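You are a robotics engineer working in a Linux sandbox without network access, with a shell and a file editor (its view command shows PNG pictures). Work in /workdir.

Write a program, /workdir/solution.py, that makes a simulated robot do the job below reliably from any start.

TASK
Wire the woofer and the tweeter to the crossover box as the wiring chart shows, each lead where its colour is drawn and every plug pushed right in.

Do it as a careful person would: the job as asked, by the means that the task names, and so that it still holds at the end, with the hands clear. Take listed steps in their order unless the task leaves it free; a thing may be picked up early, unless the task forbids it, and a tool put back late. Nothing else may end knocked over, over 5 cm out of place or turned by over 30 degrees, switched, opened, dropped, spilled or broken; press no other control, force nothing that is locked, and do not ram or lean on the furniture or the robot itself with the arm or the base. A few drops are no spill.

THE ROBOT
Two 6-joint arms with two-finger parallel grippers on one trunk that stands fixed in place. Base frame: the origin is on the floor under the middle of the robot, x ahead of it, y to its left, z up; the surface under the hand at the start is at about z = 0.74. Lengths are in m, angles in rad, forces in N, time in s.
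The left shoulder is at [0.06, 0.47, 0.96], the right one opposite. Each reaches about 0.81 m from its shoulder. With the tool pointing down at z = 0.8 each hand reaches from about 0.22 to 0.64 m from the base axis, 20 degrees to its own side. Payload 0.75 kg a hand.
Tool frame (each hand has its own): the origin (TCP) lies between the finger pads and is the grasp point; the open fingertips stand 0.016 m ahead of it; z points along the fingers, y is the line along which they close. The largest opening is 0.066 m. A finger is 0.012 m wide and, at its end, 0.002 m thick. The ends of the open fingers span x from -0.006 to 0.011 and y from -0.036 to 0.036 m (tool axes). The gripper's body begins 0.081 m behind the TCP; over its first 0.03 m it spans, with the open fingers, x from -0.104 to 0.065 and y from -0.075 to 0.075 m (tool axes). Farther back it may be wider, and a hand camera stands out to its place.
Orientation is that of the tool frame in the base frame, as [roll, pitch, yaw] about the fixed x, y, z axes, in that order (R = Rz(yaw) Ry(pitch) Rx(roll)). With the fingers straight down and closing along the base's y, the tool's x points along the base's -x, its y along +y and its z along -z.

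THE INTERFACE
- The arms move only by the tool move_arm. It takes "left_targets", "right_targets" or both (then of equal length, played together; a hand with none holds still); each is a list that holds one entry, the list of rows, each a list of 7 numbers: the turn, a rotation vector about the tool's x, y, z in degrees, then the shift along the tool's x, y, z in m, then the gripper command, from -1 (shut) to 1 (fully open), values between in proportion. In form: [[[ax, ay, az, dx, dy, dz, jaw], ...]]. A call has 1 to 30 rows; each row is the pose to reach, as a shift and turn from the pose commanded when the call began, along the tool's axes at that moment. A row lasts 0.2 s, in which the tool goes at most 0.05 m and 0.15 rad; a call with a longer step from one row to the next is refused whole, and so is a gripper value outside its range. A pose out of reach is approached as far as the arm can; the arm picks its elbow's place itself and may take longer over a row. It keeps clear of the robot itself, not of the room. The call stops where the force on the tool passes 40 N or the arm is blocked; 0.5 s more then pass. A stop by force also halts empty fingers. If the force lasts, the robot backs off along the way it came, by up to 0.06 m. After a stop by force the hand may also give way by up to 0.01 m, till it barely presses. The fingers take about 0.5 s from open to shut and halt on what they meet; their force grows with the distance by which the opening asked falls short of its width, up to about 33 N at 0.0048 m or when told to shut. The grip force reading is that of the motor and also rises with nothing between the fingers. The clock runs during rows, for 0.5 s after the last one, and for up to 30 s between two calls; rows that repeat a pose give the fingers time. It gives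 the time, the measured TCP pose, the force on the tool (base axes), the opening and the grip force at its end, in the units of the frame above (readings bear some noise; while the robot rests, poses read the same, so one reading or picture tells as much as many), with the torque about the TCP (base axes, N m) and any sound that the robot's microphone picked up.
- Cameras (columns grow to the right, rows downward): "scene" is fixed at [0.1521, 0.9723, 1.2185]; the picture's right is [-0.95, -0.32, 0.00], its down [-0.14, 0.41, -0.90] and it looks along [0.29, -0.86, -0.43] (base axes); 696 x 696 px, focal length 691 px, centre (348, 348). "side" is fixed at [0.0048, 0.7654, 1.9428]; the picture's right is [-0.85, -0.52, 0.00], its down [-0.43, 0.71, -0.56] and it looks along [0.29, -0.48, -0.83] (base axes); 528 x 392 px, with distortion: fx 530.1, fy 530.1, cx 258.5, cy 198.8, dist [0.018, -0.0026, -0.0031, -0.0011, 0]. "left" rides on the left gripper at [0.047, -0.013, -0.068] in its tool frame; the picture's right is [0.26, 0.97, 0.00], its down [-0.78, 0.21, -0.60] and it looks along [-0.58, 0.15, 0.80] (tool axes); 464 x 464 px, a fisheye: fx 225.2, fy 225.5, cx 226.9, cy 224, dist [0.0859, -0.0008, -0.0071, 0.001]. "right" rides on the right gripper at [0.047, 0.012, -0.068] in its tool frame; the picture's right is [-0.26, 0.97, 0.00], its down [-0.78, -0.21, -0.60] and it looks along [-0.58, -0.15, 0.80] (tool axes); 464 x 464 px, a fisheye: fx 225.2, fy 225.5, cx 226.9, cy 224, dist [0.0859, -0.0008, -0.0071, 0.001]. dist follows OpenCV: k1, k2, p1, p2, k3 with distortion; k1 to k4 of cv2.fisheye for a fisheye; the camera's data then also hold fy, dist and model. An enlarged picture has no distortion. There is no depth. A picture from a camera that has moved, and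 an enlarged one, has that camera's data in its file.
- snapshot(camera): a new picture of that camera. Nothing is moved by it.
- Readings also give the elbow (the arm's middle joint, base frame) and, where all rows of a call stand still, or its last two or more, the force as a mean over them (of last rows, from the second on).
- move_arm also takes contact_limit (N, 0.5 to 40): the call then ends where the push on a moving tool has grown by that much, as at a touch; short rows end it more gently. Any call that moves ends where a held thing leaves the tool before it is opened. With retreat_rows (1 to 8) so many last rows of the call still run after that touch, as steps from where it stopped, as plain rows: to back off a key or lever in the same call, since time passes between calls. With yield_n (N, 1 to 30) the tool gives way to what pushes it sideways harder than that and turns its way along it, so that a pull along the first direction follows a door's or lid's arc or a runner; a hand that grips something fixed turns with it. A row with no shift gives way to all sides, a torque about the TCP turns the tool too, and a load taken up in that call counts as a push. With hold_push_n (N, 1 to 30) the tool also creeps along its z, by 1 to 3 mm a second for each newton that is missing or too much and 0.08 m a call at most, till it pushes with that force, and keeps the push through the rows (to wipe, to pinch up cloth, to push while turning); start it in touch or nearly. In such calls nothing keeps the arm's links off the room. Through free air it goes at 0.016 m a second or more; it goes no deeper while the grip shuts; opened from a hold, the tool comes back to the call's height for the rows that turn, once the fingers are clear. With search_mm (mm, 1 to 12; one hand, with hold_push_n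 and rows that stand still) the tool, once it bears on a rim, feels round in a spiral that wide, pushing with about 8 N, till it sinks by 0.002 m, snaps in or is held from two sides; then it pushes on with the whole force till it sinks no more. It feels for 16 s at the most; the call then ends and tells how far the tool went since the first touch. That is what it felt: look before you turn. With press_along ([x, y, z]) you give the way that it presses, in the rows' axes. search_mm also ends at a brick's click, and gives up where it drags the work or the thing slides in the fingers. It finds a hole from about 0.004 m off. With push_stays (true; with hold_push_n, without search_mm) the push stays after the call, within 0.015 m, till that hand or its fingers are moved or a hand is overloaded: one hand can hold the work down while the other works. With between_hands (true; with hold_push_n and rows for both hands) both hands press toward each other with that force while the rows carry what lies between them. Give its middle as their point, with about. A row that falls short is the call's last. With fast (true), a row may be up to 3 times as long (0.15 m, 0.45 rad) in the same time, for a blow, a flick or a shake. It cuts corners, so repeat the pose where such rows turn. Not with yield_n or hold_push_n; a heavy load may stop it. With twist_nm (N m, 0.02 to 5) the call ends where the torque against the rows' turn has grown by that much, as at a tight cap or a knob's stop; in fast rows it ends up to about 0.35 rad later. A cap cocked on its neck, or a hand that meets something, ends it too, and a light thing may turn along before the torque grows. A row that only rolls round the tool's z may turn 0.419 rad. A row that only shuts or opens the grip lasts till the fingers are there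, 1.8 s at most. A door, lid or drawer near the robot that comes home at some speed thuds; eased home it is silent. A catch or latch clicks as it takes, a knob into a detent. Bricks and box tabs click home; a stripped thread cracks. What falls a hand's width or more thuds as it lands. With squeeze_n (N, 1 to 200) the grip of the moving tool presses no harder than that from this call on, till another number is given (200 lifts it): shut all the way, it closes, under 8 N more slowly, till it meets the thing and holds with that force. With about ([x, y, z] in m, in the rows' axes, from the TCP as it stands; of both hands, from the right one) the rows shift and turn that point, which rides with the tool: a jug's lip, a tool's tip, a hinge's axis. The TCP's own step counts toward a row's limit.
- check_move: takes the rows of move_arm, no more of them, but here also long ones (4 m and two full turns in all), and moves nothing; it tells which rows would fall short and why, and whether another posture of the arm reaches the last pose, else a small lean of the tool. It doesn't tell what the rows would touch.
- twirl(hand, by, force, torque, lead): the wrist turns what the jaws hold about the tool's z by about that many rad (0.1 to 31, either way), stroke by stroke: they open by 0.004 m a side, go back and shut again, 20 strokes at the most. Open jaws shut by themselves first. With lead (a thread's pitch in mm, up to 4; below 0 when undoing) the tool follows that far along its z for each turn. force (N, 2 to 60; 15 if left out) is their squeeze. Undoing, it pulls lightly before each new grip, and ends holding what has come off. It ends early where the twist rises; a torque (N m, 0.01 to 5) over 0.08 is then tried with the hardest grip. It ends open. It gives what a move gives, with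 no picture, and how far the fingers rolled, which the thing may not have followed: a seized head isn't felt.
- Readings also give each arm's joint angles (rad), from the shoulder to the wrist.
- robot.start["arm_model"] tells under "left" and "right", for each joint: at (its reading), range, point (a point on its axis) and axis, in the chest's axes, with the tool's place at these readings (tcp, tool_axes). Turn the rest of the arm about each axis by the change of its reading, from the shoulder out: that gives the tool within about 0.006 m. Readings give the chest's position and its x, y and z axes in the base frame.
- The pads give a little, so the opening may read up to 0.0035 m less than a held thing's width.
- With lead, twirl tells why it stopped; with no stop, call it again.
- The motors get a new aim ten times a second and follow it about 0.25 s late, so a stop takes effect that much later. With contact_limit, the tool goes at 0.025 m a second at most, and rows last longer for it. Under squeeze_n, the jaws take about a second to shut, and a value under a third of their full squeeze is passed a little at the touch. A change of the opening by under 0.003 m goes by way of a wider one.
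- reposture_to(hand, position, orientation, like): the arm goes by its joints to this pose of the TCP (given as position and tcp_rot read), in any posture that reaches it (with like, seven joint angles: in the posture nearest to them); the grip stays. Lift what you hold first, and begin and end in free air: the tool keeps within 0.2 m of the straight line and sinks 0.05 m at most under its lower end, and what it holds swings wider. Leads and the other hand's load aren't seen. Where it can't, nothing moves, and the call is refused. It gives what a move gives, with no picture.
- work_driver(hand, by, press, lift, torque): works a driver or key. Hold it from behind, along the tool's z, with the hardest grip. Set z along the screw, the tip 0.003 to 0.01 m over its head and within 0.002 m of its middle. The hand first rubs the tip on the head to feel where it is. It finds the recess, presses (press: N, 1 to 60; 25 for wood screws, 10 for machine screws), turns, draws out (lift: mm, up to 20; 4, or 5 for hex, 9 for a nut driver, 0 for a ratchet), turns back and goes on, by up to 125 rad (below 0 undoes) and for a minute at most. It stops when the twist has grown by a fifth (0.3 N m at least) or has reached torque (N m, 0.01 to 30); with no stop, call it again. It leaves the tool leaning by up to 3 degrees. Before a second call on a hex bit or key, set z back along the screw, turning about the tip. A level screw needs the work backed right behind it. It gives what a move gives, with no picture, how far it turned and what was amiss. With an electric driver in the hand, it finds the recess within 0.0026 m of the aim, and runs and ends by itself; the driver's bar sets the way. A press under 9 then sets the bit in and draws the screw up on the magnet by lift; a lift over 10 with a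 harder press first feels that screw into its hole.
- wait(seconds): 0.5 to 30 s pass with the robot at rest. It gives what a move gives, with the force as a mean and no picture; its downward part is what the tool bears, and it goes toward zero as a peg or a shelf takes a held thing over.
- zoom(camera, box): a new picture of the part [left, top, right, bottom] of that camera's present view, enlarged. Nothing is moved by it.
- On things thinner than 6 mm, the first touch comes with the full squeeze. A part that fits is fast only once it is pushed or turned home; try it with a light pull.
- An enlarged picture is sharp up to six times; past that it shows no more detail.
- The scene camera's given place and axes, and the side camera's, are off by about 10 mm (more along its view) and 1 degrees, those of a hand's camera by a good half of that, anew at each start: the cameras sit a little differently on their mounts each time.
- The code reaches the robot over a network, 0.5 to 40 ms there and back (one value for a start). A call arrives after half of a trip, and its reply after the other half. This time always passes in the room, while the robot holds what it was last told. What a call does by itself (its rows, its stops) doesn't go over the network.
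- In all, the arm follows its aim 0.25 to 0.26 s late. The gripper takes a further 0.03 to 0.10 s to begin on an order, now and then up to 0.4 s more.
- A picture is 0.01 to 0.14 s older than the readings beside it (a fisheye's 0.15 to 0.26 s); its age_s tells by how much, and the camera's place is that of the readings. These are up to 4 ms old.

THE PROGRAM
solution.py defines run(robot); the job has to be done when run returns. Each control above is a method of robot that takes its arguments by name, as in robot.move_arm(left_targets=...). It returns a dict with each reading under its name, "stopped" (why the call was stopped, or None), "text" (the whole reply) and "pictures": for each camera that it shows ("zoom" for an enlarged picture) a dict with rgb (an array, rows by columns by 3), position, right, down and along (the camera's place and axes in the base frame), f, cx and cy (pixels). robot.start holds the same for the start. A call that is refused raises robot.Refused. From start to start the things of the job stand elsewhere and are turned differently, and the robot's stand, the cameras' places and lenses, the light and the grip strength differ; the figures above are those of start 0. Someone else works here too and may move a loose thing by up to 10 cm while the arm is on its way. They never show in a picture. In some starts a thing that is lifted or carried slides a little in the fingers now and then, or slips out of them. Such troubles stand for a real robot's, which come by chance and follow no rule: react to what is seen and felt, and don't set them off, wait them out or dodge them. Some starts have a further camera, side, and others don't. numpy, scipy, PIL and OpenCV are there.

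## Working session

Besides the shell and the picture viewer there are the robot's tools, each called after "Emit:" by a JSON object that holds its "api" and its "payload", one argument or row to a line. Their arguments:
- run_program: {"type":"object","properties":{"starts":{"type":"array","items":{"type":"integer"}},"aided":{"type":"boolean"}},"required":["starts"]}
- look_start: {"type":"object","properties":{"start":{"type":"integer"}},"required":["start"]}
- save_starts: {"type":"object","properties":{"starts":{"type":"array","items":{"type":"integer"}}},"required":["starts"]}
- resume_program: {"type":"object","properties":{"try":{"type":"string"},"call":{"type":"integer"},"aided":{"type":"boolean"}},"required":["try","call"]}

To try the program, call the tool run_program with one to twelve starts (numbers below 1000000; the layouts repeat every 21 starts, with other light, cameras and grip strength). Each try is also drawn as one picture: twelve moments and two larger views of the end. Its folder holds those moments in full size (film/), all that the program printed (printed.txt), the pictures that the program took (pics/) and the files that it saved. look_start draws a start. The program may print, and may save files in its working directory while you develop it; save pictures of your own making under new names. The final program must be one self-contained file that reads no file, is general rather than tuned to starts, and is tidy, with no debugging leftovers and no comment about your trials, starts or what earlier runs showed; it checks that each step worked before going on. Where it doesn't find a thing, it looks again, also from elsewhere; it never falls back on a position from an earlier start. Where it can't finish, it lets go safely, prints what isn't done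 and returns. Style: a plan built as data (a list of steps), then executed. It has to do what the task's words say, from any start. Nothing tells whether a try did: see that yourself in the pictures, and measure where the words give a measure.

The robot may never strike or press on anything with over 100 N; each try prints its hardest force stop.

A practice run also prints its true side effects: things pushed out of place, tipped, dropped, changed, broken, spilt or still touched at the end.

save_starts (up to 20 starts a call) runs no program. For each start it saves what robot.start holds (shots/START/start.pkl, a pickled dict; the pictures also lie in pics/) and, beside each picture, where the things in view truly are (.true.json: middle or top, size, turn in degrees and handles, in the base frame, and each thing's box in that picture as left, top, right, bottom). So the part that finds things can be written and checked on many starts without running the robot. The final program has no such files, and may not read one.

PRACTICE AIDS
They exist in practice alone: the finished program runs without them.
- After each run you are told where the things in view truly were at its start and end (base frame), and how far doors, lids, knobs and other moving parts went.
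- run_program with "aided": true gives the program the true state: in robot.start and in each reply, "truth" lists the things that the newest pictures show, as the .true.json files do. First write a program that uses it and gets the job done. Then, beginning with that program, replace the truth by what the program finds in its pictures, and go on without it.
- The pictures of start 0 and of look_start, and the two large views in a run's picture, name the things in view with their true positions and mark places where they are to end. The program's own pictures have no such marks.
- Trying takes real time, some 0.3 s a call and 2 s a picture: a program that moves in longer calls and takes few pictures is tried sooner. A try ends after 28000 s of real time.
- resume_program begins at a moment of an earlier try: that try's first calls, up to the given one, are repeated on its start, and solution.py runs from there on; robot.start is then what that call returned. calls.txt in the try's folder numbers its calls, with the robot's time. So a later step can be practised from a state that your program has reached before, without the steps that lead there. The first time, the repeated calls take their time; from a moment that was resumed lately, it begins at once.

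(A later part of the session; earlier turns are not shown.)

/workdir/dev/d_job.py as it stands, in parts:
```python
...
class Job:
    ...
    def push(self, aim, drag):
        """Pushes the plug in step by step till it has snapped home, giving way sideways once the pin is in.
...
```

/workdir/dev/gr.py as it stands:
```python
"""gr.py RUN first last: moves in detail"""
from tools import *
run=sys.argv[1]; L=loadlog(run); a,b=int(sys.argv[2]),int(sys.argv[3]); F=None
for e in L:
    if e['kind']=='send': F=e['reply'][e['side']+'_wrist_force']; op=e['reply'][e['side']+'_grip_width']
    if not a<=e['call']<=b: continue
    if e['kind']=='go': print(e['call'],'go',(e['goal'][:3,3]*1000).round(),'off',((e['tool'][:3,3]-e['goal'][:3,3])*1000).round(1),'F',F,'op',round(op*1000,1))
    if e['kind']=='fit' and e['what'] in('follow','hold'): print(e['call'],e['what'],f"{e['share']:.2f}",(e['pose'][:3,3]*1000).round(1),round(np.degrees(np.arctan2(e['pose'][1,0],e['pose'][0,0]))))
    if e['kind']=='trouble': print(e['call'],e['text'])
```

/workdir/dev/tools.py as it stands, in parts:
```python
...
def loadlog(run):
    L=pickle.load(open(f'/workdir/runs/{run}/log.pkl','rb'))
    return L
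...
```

```bash
cd /workdir/dev; for s in 51 52 58 61; do echo == $s; python3 tl.py 017_start$s | cut -c1-130; done
```

```text
== 51
0 t=0 the hand cameras
4 t=8 the boxes
30 t=49 the chart
33 t=59 the leads
47 t=104 the red plug in woofer +
    50 hold left cost 0.09 lean -0 pitch 16 skew 0 op 25 at [446. 181.] 5
    66-81 run->[-2.2 -0.3  0.1] push n=12 end [17.9 -0.2 -0.9] F [-13.   2.   4.] minFx -13 owed 9.9
    86 gap 0  0.95 [-0.1 -0.   0.  -0.2  0.1  0.2]
86 t=157 the red plug in LOW +
    88 hold left cost 0.84 lean -20 pitch 26 skew 0 op 25 at [459. 107.] -37
    104-122 run->[-2.6 -0.6 -0. ] push n=15 end [18.1 -0.9 -0.9] F [-19.   8.   6.] minFx -19 owed 16.8
    127 gap 2  0.95 [-0.1 -0.   0.  -7.5  0.1  0. ]
127 t=214 the black plug in woofer -
    129 hold left cost 0.18 lean -0 pitch 16 skew 0 op 25 at [444.  21.] 18
    145-161 run->[-1.9 -0.6  0.1] push n=13 end [18.7 -0.5 -0.9] F [-16.   3.   5.] minFx -16 owed 11.9
    166 gap 1  0.88 [-0.2  0.1  0.  -8.2 -0.2  0.7]
166 t=265 the black plug in LOW -
    170 hold left cost 0.27 lean 0 pitch 26 skew 0 op 25 at [473. -38.] -56
    180 lay [450.   3. 793.] -> [445.   3.]
    187 hold right cost 2.43 lean 20 pitch 26 skew 24 op 25 at [448.  -3.] -46
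    203-233 run->[-1.2 -0.5  0.8] push n=27 end [25.3  2.9 -5.8] F [-25.  -6.   3.] minFx -25 owed 41.1
    238 gap 3  0.97 [-5.2  0.5  0.1 14.1 -0.1 -1. ]
    241-264 run->[12.6  0.5  0.6] push n=20 end [27.   1.6 -4.8] F [-25.  -8.   4.] minFx -25 owed 35.4
    269 gap 3  0.88 [-0.1  0.2  0.1  3.3  0.1 -0.4]
269 t=432 the yellow plug in HIGH +
    271 hold right cost 0.22 lean 10 pitch 21 skew 0 op 25 at [ 435. -104.] 16
    287-303 run->[-1.9 -1.3  0.4] push n=13 end [18.1 -0.7  0.4] F [-16.  -7.   4.] minFx -16 owed 12.5
    308 gap 4  1.00 [-0.   0.2 -0.   9.1  0.1 -0.6]
308 t=481 the yellow plug in tweeter -
    310 hold right cost 0.09 lean 0 pitch 16 skew 0 op 25 at [ 465. -178.] -22
    326-346 run->[-2.2  0.3  0.3] push n=17 end [23.3 -1.  -1.6] F [-22.  -3.   5.] minFx -23 owed 17.0
    351 gap 7  0.98 [-0.   0.2 -0.   0.8  0.  -0.4]
351 t=535 the blue plug in HIGH -
    353 hold right cost 0.43 lean 0 pitch 31 skew 12 op 25 at [ 513. -345.] -34
    369-384 run->[-1.4  0.4  1.1] push n=12 end [18.  -0.6  0.3] F [-14.  -3.   4.] minFx -14 owed 10.6
    389 gap 5  0.98 [-0.1  0.1 -0.1 -1.6  0.  -0.5]
389 t=583 the blue plug in tweeter +
    391 hold right cost 0.09 lean 0 pitch 16 skew 0 op 25 at [ 472. -389.] -66
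    407-428 run->[-1.8 -0.3 -0.2] push n=18 end [23.4 -0.5 -2. ] F [-24.  -2.   5.] minFx -24 owed 19.8
    433 gap 6  0.97 [-0.   0.  -0.   2.5 -0.  -0.4]
433 t=641 a look at tweeter
    435 gap 6  1.00 [-0.1  0.1  0.   0.6  0.1  0.2]
    435 gap 7  0.97 [-0.   0.1 -0.   7.2 -0.1 -0.5]
435 t=644 a look at HIGH
    437 gap 4  0.94 [-0.1 -0.1  0.   4.8 -0.1  0.1]
    437 gap 5  0.98 [ 0.1  0.  -0.  -0.5  0.1 -0.5]
437 t=647 a look at LOW
    440 gap 2  0.98 [ -0.3   0.1   0.2 -22.7   0.2  -0. ]
    440 gap 3  0.88 [-0.1  0.3 -0.  12.8  0.1 -0. ]
440 t=658 a look at woofer
    442 gap 0  0.96 [ 0.1 -0.  -0.  -3.3 -0.   0.3]
    442 gap 1  0.81 [  0.1  -0.1  -0.  -29.5   0.2  -0.2]
442 t=661 the hands clear
t 666.0
== 52
0 t=0 the hand cameras
4 t=8 the boxes
33 t=55 the chart
36 t=65 the leads
48 t=110 the red plug in woofer +
    51 hold left cost 0.14 lean -0 pitch 16 skew 0 op 25 at [346. 235.] -3
    67-89 run->[-2.3 -0.2 -0.1] push n=19 end [26.1  0.  -1.5] F [-15.  -0.   2.] minFx -19 owed 19.0
    94 gap 0  0.91 [-0.2 -0.   0.  -2.9  0.1  0.1]
94 t=175 the black plug in woofer -
    96 hold left cost 0.09 lean -0 pitch 16 skew 0 op 25 at [420. 116.] -26
    112-128 run->[-2.2 -0.2  0.9] push n=13 end [19.   0.5  0.3] F [-12.   1.   4.] minFx -12 owed 11.3
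    133 gap 1  0.84 [ 0.1  0.1 -0.1 16.  -0.1  0.2]
133 t=226 the black plug in LOW -
    135 hold left cost 0.38 lean -20 pitch 16 skew 0 op 25 at [390.  48.] -46
    151-159 run->[-2.3 -0.1  0.4] push n=5 end [ 2.8 -1.1 -0.6] F [-2. -2.  2.] minFx -6 owed 7.4
    166-187 run->[-2.   0.3  2.5] push n=18 end [24.4 -1.4 -4.5] F [-16.   7.   4.] minFx -18 owed 18.6
    192 gap 3  0.80 [-2.9 -0.1  0.  -1.2  0.   0.4]
    195-204 run->[15.1 -0.3 -0.2] push n=6 end [18.8  0.2 -1.3] F [-13.   8.   5.] minFx -13 owed 11.3
    209 gap 3  0.82 [ 0.6  0.  -0.  14.1  0.1  0.3]
209 t=324 the red plug in LOW +
    211 hold left cost 0.25 lean -10 pitch 16 skew 0 op 25 at [349. 164.] -44
    227-248 run->[-1.5  0.9  0. ] push n=18 end [23.4  0.4  0.2] F [-13.   2.   5.] minFx -16 owed 20.0
    253 gap 2  0.95 [ 0.  -0.1 -0.   5.1  0.1  0. ]
253 t=380 the yellow plug in HIGH +
    256 hold right cost 0.15 lean 10 pitch 16 skew 0 op 25 at [419. -41.] -1
    272-295 run->[-2.2  0.9  0.4] push n=20 end [21.8  1.  -2.2] F [-19.  -6.   5.] minFx -19 owed 25.9
    300 gap 4  0.98 [-0.2  0.3 -0.  12.1 -0.  -0.5]
300 t=444 the yellow plug in tweeter -
    302 hold right cost 0.09 lean 0 pitch 16 skew 0 op 25 at [ 424. -127.] -13
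    320-341 run->[-2.1 -0.4  0.6] push n=18 end [25.7  0.4 -3.5] F [-16.  -0.   3.] minFx -19 owed 17.2
    346 gap 7  0.97 [-0.2  0.2 -0.   1.6  0.  -0.5]
346 t=500 the blue plug in HIGH -
    348 hold right cost 0.09 lean 0 pitch 16 skew 0 op 25 at [ 466. -170.] -1
    364-384 run->[-1.3  0.8  1. ] push n=17 end [21.8  0.6 -1.5] F [-17.  -6.   6.] minFx -17 owed 19.4
    389 gap 5  0.95 [ -0.2   0.1  -0.1 -16.9   0.1  -0.9]
389 t=553 the blue plug in tweeter +
    391 hold right cost 0.09 lean 0 pitch 16 skew 0 op 25 at [ 466. -245.] -22
    407-425 run->[-1.5  0.7  0. ] push n=15 end [20.3  0.5 -0.5] F [-15.   1.   4.] minFx -17 owed 15.7
    430 gap 6  1.00 [-0.1  0.  -0.   1.2  0.1 -0.2]
430 t=602 a look at tweeter
    432 gap 6  0.97 [-0.1  0.1  0.  -1.9  0.1  0.2]
    432 gap 7  0.94 [-0.1  0.2 -0.1  6.9 -0.2 -0.6]
432 t=604 a look at HIGH
    434 gap 4  0.91 [-0.3 -0.4 -0.   3.7 -0.1  0.4]
    434 gap 5  0.89 [  0.1  -0.   -0.  -17.8   0.1  -0.7]
434 t=608 a look at LOW
    437 gap 2  0.94 [  0.    0.1   0.1 -14.3   0.1  -0.2]
    437 gap 3  0.95 [ 0.2  0.2 -0.  -0.5 -0.   0.2]
437 t=618 a look at woofer
    439 gap 0  0.93 [ 0.1  0.1  0.  -7.1  0.1  0. ]
    439 gap 1  0.86 [  0.1  -0.1  -0.  -31.8   0.1  -0.2]
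439 t=622 the hands clear
t 626.0
== 58
0 t=0 the hand cameras
4 t=8 the boxes
33 t=53 the chart
36 t=63 the leads
48 t=106 the red plug in woofer +
    51 hold left cost 0.09 lean -0 pitch 16 skew 0 op 25 at [383. 217.] 24
    67-83 run->[-2.1  0.2  0.9] push n=13 end [18.   0.3 -0.4] F [-15.   4.   4.] minFx -15 owed 12.4
    88 gap 0  0.95 [-0.2 -0.1  0.   0.6  0.   0.2]
88 t=165 the black plug in LOW -
    91 hold right cost 0.25 lean 10 pitch 21 skew 0 op 25 at [417. -18.] 33
    107-116 run->[-1.9  2.   0.6] push n=6 end [ 6.6 -0.   0.5] F [-3. -1.  1.] minFx -4 owed 6.5
    123-143 run->[-2.4  0.3  1.2] push n=17 end [18.3  0.7 -0.1] F [-16.  -7.   4.] minFx -16 owed 21.8
    148 gap 3  0.86 [-0.3 -0.   0.   2.6 -0.  -0.9]
148 t=250 the red plug in LOW +
    151 hold left cost 0.23 lean -10 pitch 21 skew 0 op 25 at [417. 149.] -3
    167-185 run->[-2.   0.3 -1. ] push n=15 end [18.3 -0.5 -0.9] F [-18.   8.   7.] minFx -18 owed 17.2
    190 gap 2  0.98 [-0.2 -0.   0.  -8.   0.1  0.2]
190 t=309 the black plug in woofer -
    192 hold left cost 0.09 lean -0 pitch 16 skew 0 op 25 at [381.  70.] 33
    208-228 run->[-1.8  0.6 -0.1] push n=17 end [21.4 -0.6 -1. ] F [-20.   5.   5.] minFx -20 owed 19.3
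    233 gap 1  0.86 [ 0.3  0.1 -0.  15.6 -0.   0.6]
233 t=364 the yellow plug in HIGH +
    236 hold right cost 0.09 lean 0 pitch 16 skew 0 op 25 at [ 443. -155.] 7
    252-275 run->[-1.6 -0.5 -0.1] push n=20 end [23.9  0.8 -3.1] F [-20. -10.   6.] minFx -20 owed 24.5
    280 gap 4  0.95 [-0.2  0.  -0.  -0.3  0.1 -1.1]
280 t=424 the blue plug in HIGH -
    282 hold right cost 0.41 lean 0 pitch 16 skew -12 op 25 at [ 409. -339.] 15
    298-322 run->[-1.7  0.1  1.1] push n=21 end [29.1 -0.4 -3.3] F [-16.  -3.   3.] minFx -21 owed 21.7
    327 gap 5  0.76 [-0.6 -0.1  0.   1.3  0.2 -0.1]
327 t=482 the blue plug in tweeter +
    331 hold right cost 0.09 lean 0 pitch 16 skew 0 op 25 at [ 422. -374.] -57
    347-366 run->[-3.  -0.2 -0.5] push n=16 end [19.8 -0.3 -1.5] F [-20.  -1.   5.] minFx -20 owed 17.1
    371 gap 6  0.98 [-0.2 -0.  -0.  -0.4  0.2 -0.6]
371 t=541 the yellow plug in tweeter -
    373 hold right cost 0.09 lean 0 pitch 16 skew 0 op 25 at [ 454. -227.] -25
    389-409 run->[-2.4  0.3 -0.5] push n=17 end [23.1  0.3 -2. ] F [-17.  -0.   2.] minFx -20 owed 17.0
    414 gap 7  0.97 [-0.2  0.  -0.  -1.1  0.1 -0.2]
414 t=592 a look at tweeter
    416 gap 6  1.00 [-0.3  0.1  0.1 -3.6  0.1 -0.1]
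    416 gap 7  0.94 [-0.1  0.1 -0.   4.1 -0.2 -0.4]
416 t=594 a look at HIGH
    418 gap 4  1.00 [-0.1  0.   0.1 -0.1  0.   0.2]
    418 gap 5  0.84 [-0.8  0.  -0.1 -7.5 -0.1 -0.2]
418 t=598 a look at LOW
    421 gap 2  0.98 [-1.1  0.1  0.1 -6.6  0.2  0.1]
    421 gap 3  0.95 [-0.1  0.2  0.   8.8 -0.3 -0.5]
421 t=608 a look at woofer
    423 gap 0  0.94 [-0.1 -0.1 -0.  -1.2 -0.   0.5]
    423 gap 1  0.78 [  0.1  -0.   -0.  -14.8   0.2  -0.5]
423 t=611 the red plug in woofer +
423 t=611 the black plug in LOW -
423 t=611 the red plug in LOW +
    425 gap 2  0.88 [ -1.4   0.3  -0.  -11.1   0.   -0.1]
    428-441 run->[16.2 -0.4 -0.7] push n=10 end [25.5 -2.1 -3. ] F [-16.  10.   6.] minFx -16 owed 16.1
    446 gap 2  0.97 [-0.2 -0.1  0.   3.9  0.1  0.2]
446 t=640 the black plug in woofer -
446 t=640 the yellow plug in HIGH +
446 t=640 the blue plug in HIGH -
446 t=640 the blue plug in tweeter +
446 t=640 the yellow plug in tweeter -
446 t=640 a look at tweeter
    449 gap 6  0.95 [-0.3  0.1  0.1 -3.9  0.1 -0.2]
    449 gap 7  0.97 [-0.1  0.1 -0.   4.6 -0.3 -0.4]
449 t=648 a look at HIGH
    451 gap 4  0.98 [-0.1  0.   0.   0.2  0.1  0.2]
    451 gap 5  0.88 [-0.8  0.   0.1 19.5  0.2  0.3]
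451 t=652 a look at LOW
    454 gap 2  0.98 [ -0.3  -0.2   0.  -14.1  -0.1   0.5]
    454 gap 3  0.92 [-0.1  0.2  0.   9.  -0.3 -0.4]
454 t=662 a look at woofer
    456 gap 0  0.95 [-0.1 -0.1 -0.  -0.9 -0.1  0.5]
    456 gap 1  0.81 [ 0.1 -0.1  0.  -0.4  0.  -0.3]
456 t=665 the hands clear
t 670.0
== 61
0 t=0 the hand cameras
4 t=8 the boxes
33 t=54 the chart
36 t=64 the leads
48 t=104 the black plug in LOW -
    51 hold left cost 0.23 lean -10 pitch 21 skew 0 op 25 at [452.  75.] 29
    67-85 run->[-2.7  1.3 -0.5] push n=15 end [18.1 -0.9 -0.4] F [-17.   8.   8.] minFx -17 owed 16.7
    90 gap 3  0.75 [-0.1  0.1  0.  -3.   0.1  1. ]
90 t=167 the red plug in LOW +
    92 hold left cost 0.10 lean -0 pitch 16 skew 0 op 25 at [398. 217.] 13
    108-127 run->[-2.2  0.7  0. ] push n=16 end [18.  -1.4 -1. ] F [-19.  11.   7.] minFx -19 owed 19.8
    132 gap 2  0.98 [-0.2 -0.   0.   1.5  0.   0.2]
132 t=221 the red plug in woofer +
    134 hold left cost 0.09 lean -0 pitch 16 skew 0 op 25 at [388. 280.] 61
    150-168 run->[-2.4  1.  -0.3] push n=15 end [20.3 -0.8 -2.3] F [-18.   3.   6.] minFx -18 owed 14.8
    173 gap 0  0.95 [-0.3 -0.1  0.  -2.8  0.1  0.2]
173 t=277 the black plug in woofer -
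    175 hold left cost 0.09 lean -0 pitch 16 skew 0 op 25 at [413. 144.] 36
    182 follow  black 0.67 [-0.1 -0.   0.   3.4 -0.4 -0.4]
    191-208 run->[-2.  -0.   0.6] push n=14 end [18.8 -0.5 -1.4] F [-12.   1.   2.] minFx -17 owed 14.3
    213 gap 1  0.87 [-0.1  0.   0.   4.9 -0.1  0.5]
213 t=336 the yellow plug in HIGH +
    216 hold right cost 0.15 lean 10 pitch 16 skew 0 op 25 at [427. -41.] 4
    232-241 run->[-1.2  2.6  1.7] push n=6 end [6.6 0.4 0. ] F [-5. -2.  2.] minFx -5 owed 7.2
    248-256 run->[-1.4 -0.5  1.8] push n=5 end [4.9 0.4 0.3] F [-2. -0. -3.] minFx -3 owed 6.2
    263-271 run->[-2.7 -1.3 -1.7] push n=5 end [ 2.1  1.8 -4.3] F [ 3.  9. -0.] minFx -7 owed 7.6
    278-285 run->[-1.3  1.4  0.7] push n=4 end [ 1.6  2.3 -1.4] F [ 3.  7. -1.] minFx -7 owed 7.1
    292-307 run->[-1.7 -1.5  0.8] push n=12 end [14.2  1.1 -2. ] F [ 1. 10.  5.] minFx -14 owed 14.0
    312 gap 4  1.00 [-4.7  0.2  0.  -4.9  0.2 -0.3]
    315-332 run->[13.1 -0.3 -0.9] push n=14 end [24.3  1.7 -2.9] F [-17.  -5.   4.] minFx -19 owed 24.2
    337 gap 4  0.98 [-0.   0.2 -0.  11.6  0.1 -0.8]
337 t=491 the blue plug in HIGH -
    339 hold right cost 0.09 lean 0 pitch 16 skew 0 op 25 at [ 421. -254.] -34
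    355-377 run->[-2.2 -0.5  0.4] push n=19 end [24.2 -0.4 -0.1] F [-14.  -2.   2.] minFx -17 owed 21.1
    382 gap 5  0.90 [  0.1   0.1  -0.1 -29.3   0.2  -1.3]
382 t=548 the blue plug in tweeter +
    384 hold right cost 0.09 lean 0 pitch 16 skew 0 op 25 at [ 384. -313.] -63
    400-422 run->[-1.4  0.4  1.8] push n=19 end [21.1  0.7 -0.1] F [-20.  -5.   6.] minFx -20 owed 25.0
    427 gap 6  0.97 [ 0.1 -0.1 -0.   1.   0.1 -0.1]
427 t=606 the yellow plug in tweeter -
    429 hold right cost 0.09 lean 0 pitch 16 skew 0 op 25 at [ 442. -123.] -4
    445-461 run->[ 0.1 -1.4  1. ] push n=13 end [19.1  0.5 -0.7] F [-15.  -4.   8.] minFx -15 owed 13.4
    466 gap 7  0.98 [ 0.   0.2 -0.  -0.  -0.  -0.6]
466 t=654 a look at tweeter
    468 gap 6  1.00 [ 0.1  0.1  0.  -2.1  0.1  0.3]
    468 gap 7  0.86 [-0.1  0.1 -0.   0.2  0.  -0.8]
468 t=657 a look at HIGH
    470 gap 4  0.98 [-0.1  0.   0.   5.9  0.  -0. ]
    470 gap 5  0.83 [  0.2  -0.   -0.  -12.6   0.1  -0.6]
470 t=661 a look at LOW
    473 gap 2  1.00 [-0.3  0.2  0.1 -0.9  0.   0.2]
    473 gap 3  0.79 [ -0.1   0.3  -0.  -17.7  -0.1   0.2]
473 t=672 a look at woofer
    475 gap 0  0.95 [-0.2 -0.1  0.  -6.2 -0.1  0.4]
    475 gap 1  0.84 [-0.3 -0.1  0.1  0.   0.1 -0.3]
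475 t=675 the hands clear
t 679.5
```

```bash
cd /workdir/dev; python3 tl.py 017_start61 228 312 full | cut -c1-100; python3 - <<'EOF'
from tools import *
np.set_printoptions(precision=3)
for e in loadlog('017_start61'):
    if e['kind']=='go' and 231<=e['call']<=241: print(e['call'],'want-read',((e['want']-e['read'])*1000).round(0),'hd',e['heading'],'sag',(e['sag']*1000).round(0),'fr',(e['friction']*1000).round(0))
EOF
```

```text
    229 pair 4  0.88 [-2.   1.8  1.6 -0.   0.1 -0.5]
    231 hold  yellow 1.00 [-0.2  0.2  0.1  1.1 -0.1 -0.2]
      232 run [-13.7   0.4   0.6] [-5.4 -5.7  0.6] 0
      233 run [-8.6 -0.4 -0.7] [-4.9 -5.7  0.9] 0
      234 run [-4.4  0.6  0.9] [-5.2 -5.2  0.9] 0
      235 run [-1.2  2.6  1.7] [-4.1 -4.2  1.1] 0
      236 push [ 0.5 -0.7 -0.3] [-0.2 -0.1 -0.5] 0.8
      237 push [ 1.7 -0.1  0.7] [-1.7 -1.  -0.4] 2.0
      238 push [ 3.5 -0.2  0.2] [ 0.2  1.1 -0.4] 2.8
      239 push [4.6 0.1 0.2] [-0.7  0.4  0.3] 4.1
      240 push [ 6.   0.  -0.1] [-2.9 -1.2  1. ] 5.2
      241 push [6.6 0.4 0. ] [-4.6 -1.8  1.7] 7.2
    245 pair 4  0.89 [ 0.1 -0.2 -0.3 -0.  -0.1  0. ]
    247 hold  yellow 0.95 [ 0.   0.2  0.   0.9 -0.3 -0.3]
      248 run [-14.2   0.3   2. ] [-4.6 -5.   0.7] 0
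      249 run [-8.3 -0.1  1.2] [-5.  -5.8  1.1] 0
      250 run [-4.1  0.4  1.8] [-5.2 -5.7  0.8] 0
      251 run [-1.4 -0.5  1.8] [-5.3 -5.6  0.3] 0
      252 push [-1.1 -0.6  1.3] [0.1 0.7 0.7] 2.2
      253 push [ 1.1 -0.   1.4] [-1.6 -0.3 -0.2] 2.5
      254 push [1.6 0.2 1. ] [-2.7 -1.  -0.4] 4.6
      255 push [3.8 0.4 0.4] [-1.1  0.7 -1.2] 4.9
      256 push [4.9 0.4 0.3] [-2.4 -0.1 -2.7] 6.2
    260 pair 4  0.82 [-0.2 -0.1  0.1 -0.1 -0.  -0.1]
    262 hold  yellow 0.94 [ 0.   0.2  0.   0.8 -1.  -0.4]
      263 run [-14.2  -0.1  -1.3] [-5.6 -5.7  1. ] 0
      264 run [-10.3  -0.   -1.3] [-5.6 -5.6  0.9] 0
      265 run [-5.2  0.1 -1.5] [-5.4 -5.7  0.9] 0
      266 run [-2.7 -1.3 -1.7] [-4.5 -4.1  1. ] 0
      267 push [-0.3 -0.  -0.9] [-0.  -0.5 -0.1] 0.0
      268 push [ 1.5  0.6 -1.2] [-2.3 -2.4  1.5] 0.8
      269 push [ 1.8  1.1 -1.9] [-4.4 -2.9  2.4] 3.0
      270 push [ 2.   1.5 -3.7] [-7.  -3.6  2.5] 5.2
      271 push [ 2.1  1.8 -4.3] [ 3.   8.6 -0.4] 7.6
    275 pair 4  0.81 [ 0.4  0.2 -0.2 -0.  -0.  -0. ]
    277 hold  yellow 0.92 [-0.   0.1  0.2  1.5 -7.6 -0.6]
      278 run [-12.    1.6  -0.1] [-5.8 -5.7  0.6] 0
      279 run [-9.1  2.1  0.1] [-6.4 -6.3  0.8] 0
      280 run [-5.   2.9  0.7] [-6.2 -6.   0.6] 0
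      281 run [-1.3  1.4  0.7] [-5.2 -5.1  1.4] 0
      282 push [ 0.7  1.6 -0. ] [-0.5 -0.2 -0.5] 0.5
      283 push [ 1.2  1.4 -0.6] [-3.1 -1.8  0.7] 2.4
      284 push [ 1.5  1.8 -0.8] [-6.7 -4.8  1.6] 4.7
      285 push [ 1.6  2.3 -1.4] [ 2.6  6.7 -1.5] 7.1
    289 pair 4  0.97 [-0.3  0.1  0.6 -0.   0.1  0. ]
    291 hold  yellow 1.00 [-0.2  0.1  0.2  1.7 -2.9 -0.7]
      292 run [-14.   -1.    0.5] [-6.1 -6.2  0.8] 0
      293 run [-10.4  -2.    0.3] [-6.4 -6.4  0.9] 0
      294 run [-5.4 -1.7 -0.3] [-6.7 -6.2  0.4] 0
      295 run [-1.7 -1.5  0.8] [-6.8 -6.2  0.5] 0
      296 push [ 0.4 -2.2  0.5] [-0.6  0.1  0.5] 0.4
      297 push [ 1.7 -0.8  0.2] [-1.5 -0.3 -0.1] 1.6
      298 push [ 4.2 -0.2 -0. ] [-0.6  0.8  0.5] 1.6
      299 push [ 6.4  0.2 -0.3] [-3.2 -0.6  0.9] 1.9
      300 push [ 8.7  0.1 -0.3] [-3.2 -0.6  1. ] 2.0
      301 push [ 8.9  0.  -0.3] [-0.4  1.7  0.6] 4.3
      302 push [11.7  0.3 -0.2] [-4.3 -1.4  1.9] 4.1
      303 push [12.2  0.1 -0.1] [-5.6 -1.6  1.8] 6.1
      304 push [13.5  0.6 -0.7] [-8.3 -3.7  3.4] 7.2
      305 push [13.6  1.  -1.7] [0.6 6.9 3.3] 9.7
      306 push [14.5  1.  -1.9] [-14.2  -6.7   8.1] 11.3
      307 push [14.2  1.1 -2. ] [ 1.3 10.2  4.7] 14.0
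    312 pair 4  1.00 [ 0.3  0.1 -0.1 -0.1 -0.  -0.1]
    312 gap 4  1.00 [-4.7  0.2  0.  -4.9  0.2 -0.3]
t 679.5
232 want-read [-0.  1. -3.  2.  7. -5.] hd [-1.  1. -1.  1.  1. -1.] sag [-0. -6. -7. -3.  4. -1.] fr [ 2. 16.  7.  3.  4.  2.]
233 want-read [ 2. -2.  0. -3.  2.  1.] hd [-1.  1. -1.  1.  1. -1.] sag [ 1. -7. -7. -5.  6. -0.] fr [ 2. 16.  7.  3.  4.  2.]
234 want-read [ -1.  -5.  12.   2. -13.  -0.] hd [-1.  1. -1.  1.  1. -1.] sag [  0. -11.   2.  -4.  -3.  -0.] fr [ 2. 16.  7.  3.  4.  2.]
235 want-read [-1. -2.  6. -3.  3.  1.] hd [-1.  1. -1.  1. -1. -1.] sag [ -0. -12.   6.  -5.  -2.   1.] fr [ 2. 16.  7.  3.  3.  2.]
236 want-read [ 0.  1. -5. -1.  2.  1.] hd [-1.  1. -1.  1.  1. -1.] sag [ -0. -11.   2.  -6.  -0.   2.] fr [ 2. 16.  7.  3.  3.  2.]
237 want-read [-1.  1.  1. -1. -7.  4.] hd [-1.  1. -1.  1.  1. -1.] sag [ -1. -10.   3.  -7.  -6.   5.] fr [ 2. 16.  7.  3.  3.  2.]
238 want-read [-1.  1. -2.  2. -1. -2.] hd [-1.  1. -1.  1. -1.  1.] sag [-2. -9.  1. -6. -7.  4.] fr [ 2. 16.  7.  3.  4.  2.]
239 want-read [-1.  2. -4. -2.  0. -0.] hd [-1.  1. -1.  1.  1. -1.] sag [-3. -8. -2. -7. -7.  3.] fr [ 2. 16.  7.  3.  4.  2.]
240 want-read [-0.  2. -4. -3. -0.  2.] hd [-1.  1. -1. -1.  1. -1.] sag [-3. -6. -4. -9. -7.  5.] fr [ 2. 16.  7.  3.  4.  2.]
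241 want-read [-3.  2. -4. -2.  0.  0.] hd [-1.  1. -1. -1.  1. -1.] sag [ -6.  -4.  -8. -11.  -7.   5.] fr [ 2. 16.  7.  3.  4.  2.]
```

```bash
cd /workdir/dev; cat > t25.py <<'EOF'
"""all insertion attempts: where the run-up ended, and whether the pin went in"""
from tools import *
rows=[]
for run in sorted(glob.glob('/workdir/runs/'+(sys.argv[1] if len(sys.argv)>1 else '01[67]')+'_*')):
    name=os.path.basename(run); L=loadlog(name); runs=[]; push=[]; side=None
    def flush():
        global runs,push
        if len(runs)>=4 and push and runs[0]['tip'][0]<0:
            T=np.array([e['tip'] for e in push])*1000; O=np.array([e['owed'] for e in push])*1000
            k=np.flatnonzero(T[:,0]>7); k=k[0] if len(k) else len(T)-1
            rows.append((name,runs[0]['call'],side,runs[-1]['tip']*1000,T[0],T[-1],O[k],O[:k+1].max(),min(e['force'][0] for e in push[:k+1])))
        runs=[];push=[]
    for e in L:
        if e['kind']=='send': s=e['side']
        if e['kind']=='step' and e['what']=='run':
            if push: flush()
            runs.append(e); side=s
        elif e['kind']=='step' and e['what']=='push': push.append(e)
        elif e['kind']=='fit': flush()
np.set_printoptions(precision=1)
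ok=[r for r in rows if r[5][0]>7]; print(len(ok),'in of',len(rows))
A=np.array([np.r_[r[3],r[4],r[7],r[8]] for r in ok]); print('in: run end, first push, owed, load\n',np.percentile(A,[0,5,50,95,100],axis=0))
for r in rows:
    if r[5][0]<=7: print(*r[:6],round(r[7],1),round(r[8],1))
EOF
python3 t25.py
```

```text
192 in of 210
in: run end, first push, owed, load
 [[-3.7 -1.6 -1.2 -1.4 -2.3 -2.1 -0.1 -8.6]
 [-2.9 -1.  -0.4 -0.5 -0.9 -0.4  0.7 -5. ]
 [-2.  -0.   0.4  0.4  0.   0.3  2.5 -3.5]
 [-1.2  1.   1.4  1.4  0.9  1.3  4.9 -2.4]
 [ 0.1  2.6  2.5  3.   1.7  2.9  6.5 -1.1]]
016_start23 385 left [-2.2  0.3  0.6] [ 0.2 -0.8  0. ] [ 1.  -1.1 -1.3] 6.9 -9.5
016_start31 142 right [-1.6  0.7  0.4] [-0.  -0.1 -0. ] [ 4.4 -0.6 -0.5] 6.5 -3.7
016_start31 157 right [-2.6 -0.6  2.1] [-0.4 -0.1  0.6] [0.5 0.7 0.7] 6.9 -4.4
016_start31 171 right [-2.   0.4 -0.7] [-0.5  0.  -1.2] [ 0.3  0.7 -4.2] 7.7 -6.0
016_start31 185 right [-1.6  1.9  0.6] [0.3 1.6 0.1] [ 0.5  2.7 -1.1] 7.8 -4.2
016_start38 220 left [-2.5 -0.8  0.7] [ 0.8 -0.3  0. ] [ 6.7 -0.7 -2. ] 5.8 -7.3
016_start38 236 left [-1.3 -0.1  2.3] [-0.1 -1.   2.2] [4.3 0.1 0.3] 6.9 -2.0
016_start38 251 left [-0.9  0.4 -0.2] [ 0.5  0.6 -1.6] [ 0.3 -2.3 -3.5] 6.2 -3.1
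016_start38 384 right [-2.2 -0.5  0.1] [-0.6 -1.   0.1] [ 3.4  2.  -2.3] 7.0 -4.3
016_start38 496 right [-2.8 -0.3  0.5] [-0.2  0.2 -1.2] [ 6.5  1.  -1.9] 5.7 -6.8
016_start38 512 right [-2.2  0.9  2.2] [-0.1 -0.5  1.6] [1.3 0.8 0.4] 6.6 -2.1
017_start47 109 left [ 0.  -0.6  2.7] [ 1.5 -0.1 -0.9] [ 1.6 -1.  -2.1] 5.9 -8.6
017_start52 151 left [-2.3 -0.1  0.4] [ 0.1 -0.1 -0.1] [ 2.8 -1.1 -0.6] 7.4 -6.4
017_start58 107 right [-1.9  2.   0.6] [0.9 0.3 0.8] [ 6.6 -0.   0.5] 6.5 -3.9
017_start61 232 right [-1.2  2.6  1.7] [ 0.5 -0.7 -0.3] [6.6 0.4 0. ] 7.2 -4.6
017_start61 248 right [-1.4 -0.5  1.8] [-1.1 -0.6  1.3] [4.9 0.4 0.3] 6.2 -2.7
017_start61 263 right [-2.7 -1.3 -1.7] [-0.3 -0.  -0.9] [ 2.1  1.8 -4.3] 7.6 -7.0
017_start61 278 right [-1.3  1.4  0.7] [ 0.7  1.6 -0. ] [ 1.6  2.3 -1.4] 7.1 -6.7
```

```bash
cd /workdir/dev; python3 - <<'EOF'
from tools import *
L=loadlog('017_start58'); prev=None
for i,e in enumerate(L):
    if e['kind']=='look' and e.get('truth') and e['call']>=185:
        T=e['truth']; box=[t for t in T if t['name']=='crossover box']
        P=sorted([(t['name'][:3],t['centre']) for t in T if t['name'].endswith(' plug') and t['centre'][2]>0.775 and t['centre'][0]>0.49 and -0.17<t['centre'][1]<0.04],key=lambda p:-p[1][1])
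        cur=(box[0]['centre'] if box else None, box[0]['yaw'] if box else None,P)
        if cur!=prev and box and P: print(e['call'],cur)
        prev=cur
EOF
python3 show.py 017_start58 190,421,425,446,327,418,451,454 4 400
```

```text
190 ([0.585, -0.069, 0.782], -94.0, [('red', [0.506, 0.027, 0.78]), ('bla', [0.502, -0.025, 0.78])])
202 ([0.585, -0.069, 0.782], -94.0, [('red', [0.505, 0.027, 0.78]), ('bla', [0.502, -0.025, 0.78])])
205 ([0.584, -0.069, 0.782], -93.0, [('red', [0.502, 0.026, 0.78]), ('bla', [0.5, -0.026, 0.78])])
280 ([0.584, -0.069, 0.782], -93.0, [('red', [0.502, 0.026, 0.78]), ('bla', [0.5, -0.026, 0.78]), ('yel', [0.495, -0.102, 0.78])])
295 ([0.584, -0.069, 0.782], -93.0, [('red', [0.502, 0.026, 0.78]), ('bla', [0.5, -0.026, 0.78]), ('yel', [0.495, -0.102, 0.78])])
327 ([0.585, -0.069, 0.782], -93.0, [('red', [0.502, 0.025, 0.78]), ('bla', [0.501, -0.027, 0.78]), ('yel', [0.497, -0.103, 0.78]), ('blu', [0.493, -0.155, 0.78])])
344 ([0.585, -0.069, 0.782], -93.0, [('red', [0.502, 0.025, 0.78]), ('bla', [0.501, -0.027, 0.78]), ('yel', [0.497, -0.103, 0.78]), ('blu', [0.493, -0.155, 0.78])])
414 ([0.585, -0.069, 0.782], -93.0, [('red', [0.502, 0.025, 0.78]), ('bla', [0.501, -0.027, 0.78]), ('yel', [0.497, -0.103, 0.78]), ('blu', [0.493, -0.155, 0.78])])
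446 ([0.589, -0.072, 0.782], -94.0, [('red', [0.509, 0.024, 0.78]), ('bla', [0.506, -0.028, 0.78]), ('yel', [0.5, -0.104, 0.78]), ('blu', [0.496, -0.156, 0.78])])
8 pictures
```

View /workdir/tmp/m.jpg

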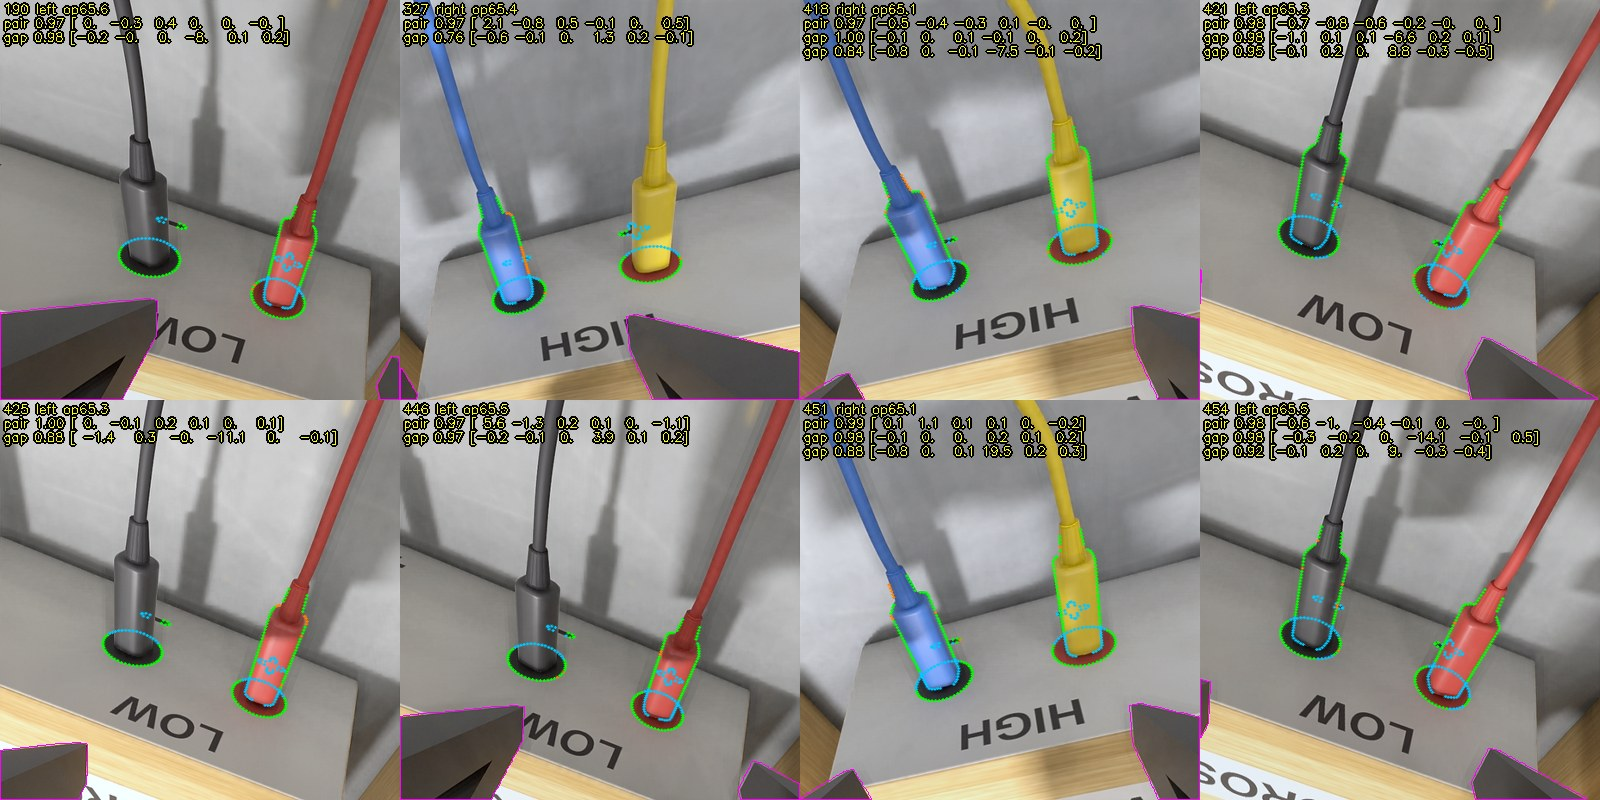

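```bash
cd /workdir/dev; python3 gr.py 017_start58 191 207; python3 show.py 017_start58 191:207 3 500
```

```text
191 go [363.  58. 861.] off [-0.1  1.  -0.5] F [2.5, -3.0, -0.1] op 65.6
193 go [363.  58. 828.] off [-0.1 -2.4 10.1] F [0.5, 0.3, 1.3] op 1.1
194 go [375.  66. 777.] off [0.3 0.1 0. ] F [0.7, -1.8, 1.9] op 1.1
196 follow 0.83 [381.9  70.6 745.6] 33
197 go [377.  67. 772.] off [-0.2 -0.2 -0.7] F [-3.2, 4.5, 1.6] op 25.0
198 go [380.  70. 758.] off [ 1.4  0.4 -0.2] F [0.3, -0.5, 1.7] op 25.4
199 follow 0.83 [382.1  72.1 745.5] 36
201 go [341.  46. 802.] off [14.5  7.5 -5.5] F [8.8, -0.7, -3.7] op 11.2
202 hold 0.90 [356.5  53.6 785.8] 36
203 go [428. 155. 867.] off [-13.3  -9.8  -0.9] F [5.1, -4.4, -1.5] op 11.2
204 go [465. 154. 867.] off [ 0.5 -0.2  2.4] F [-4.5, 3.7, 0.1] op 11.2
206 go [442. 154. 791.] off [ 1.1 -2.2  1.5] F [-4.5, 3.4, 1.3] op 11.2
207 hold 0.99 [444.1 152.2 781.8] -2
6 pictures
```

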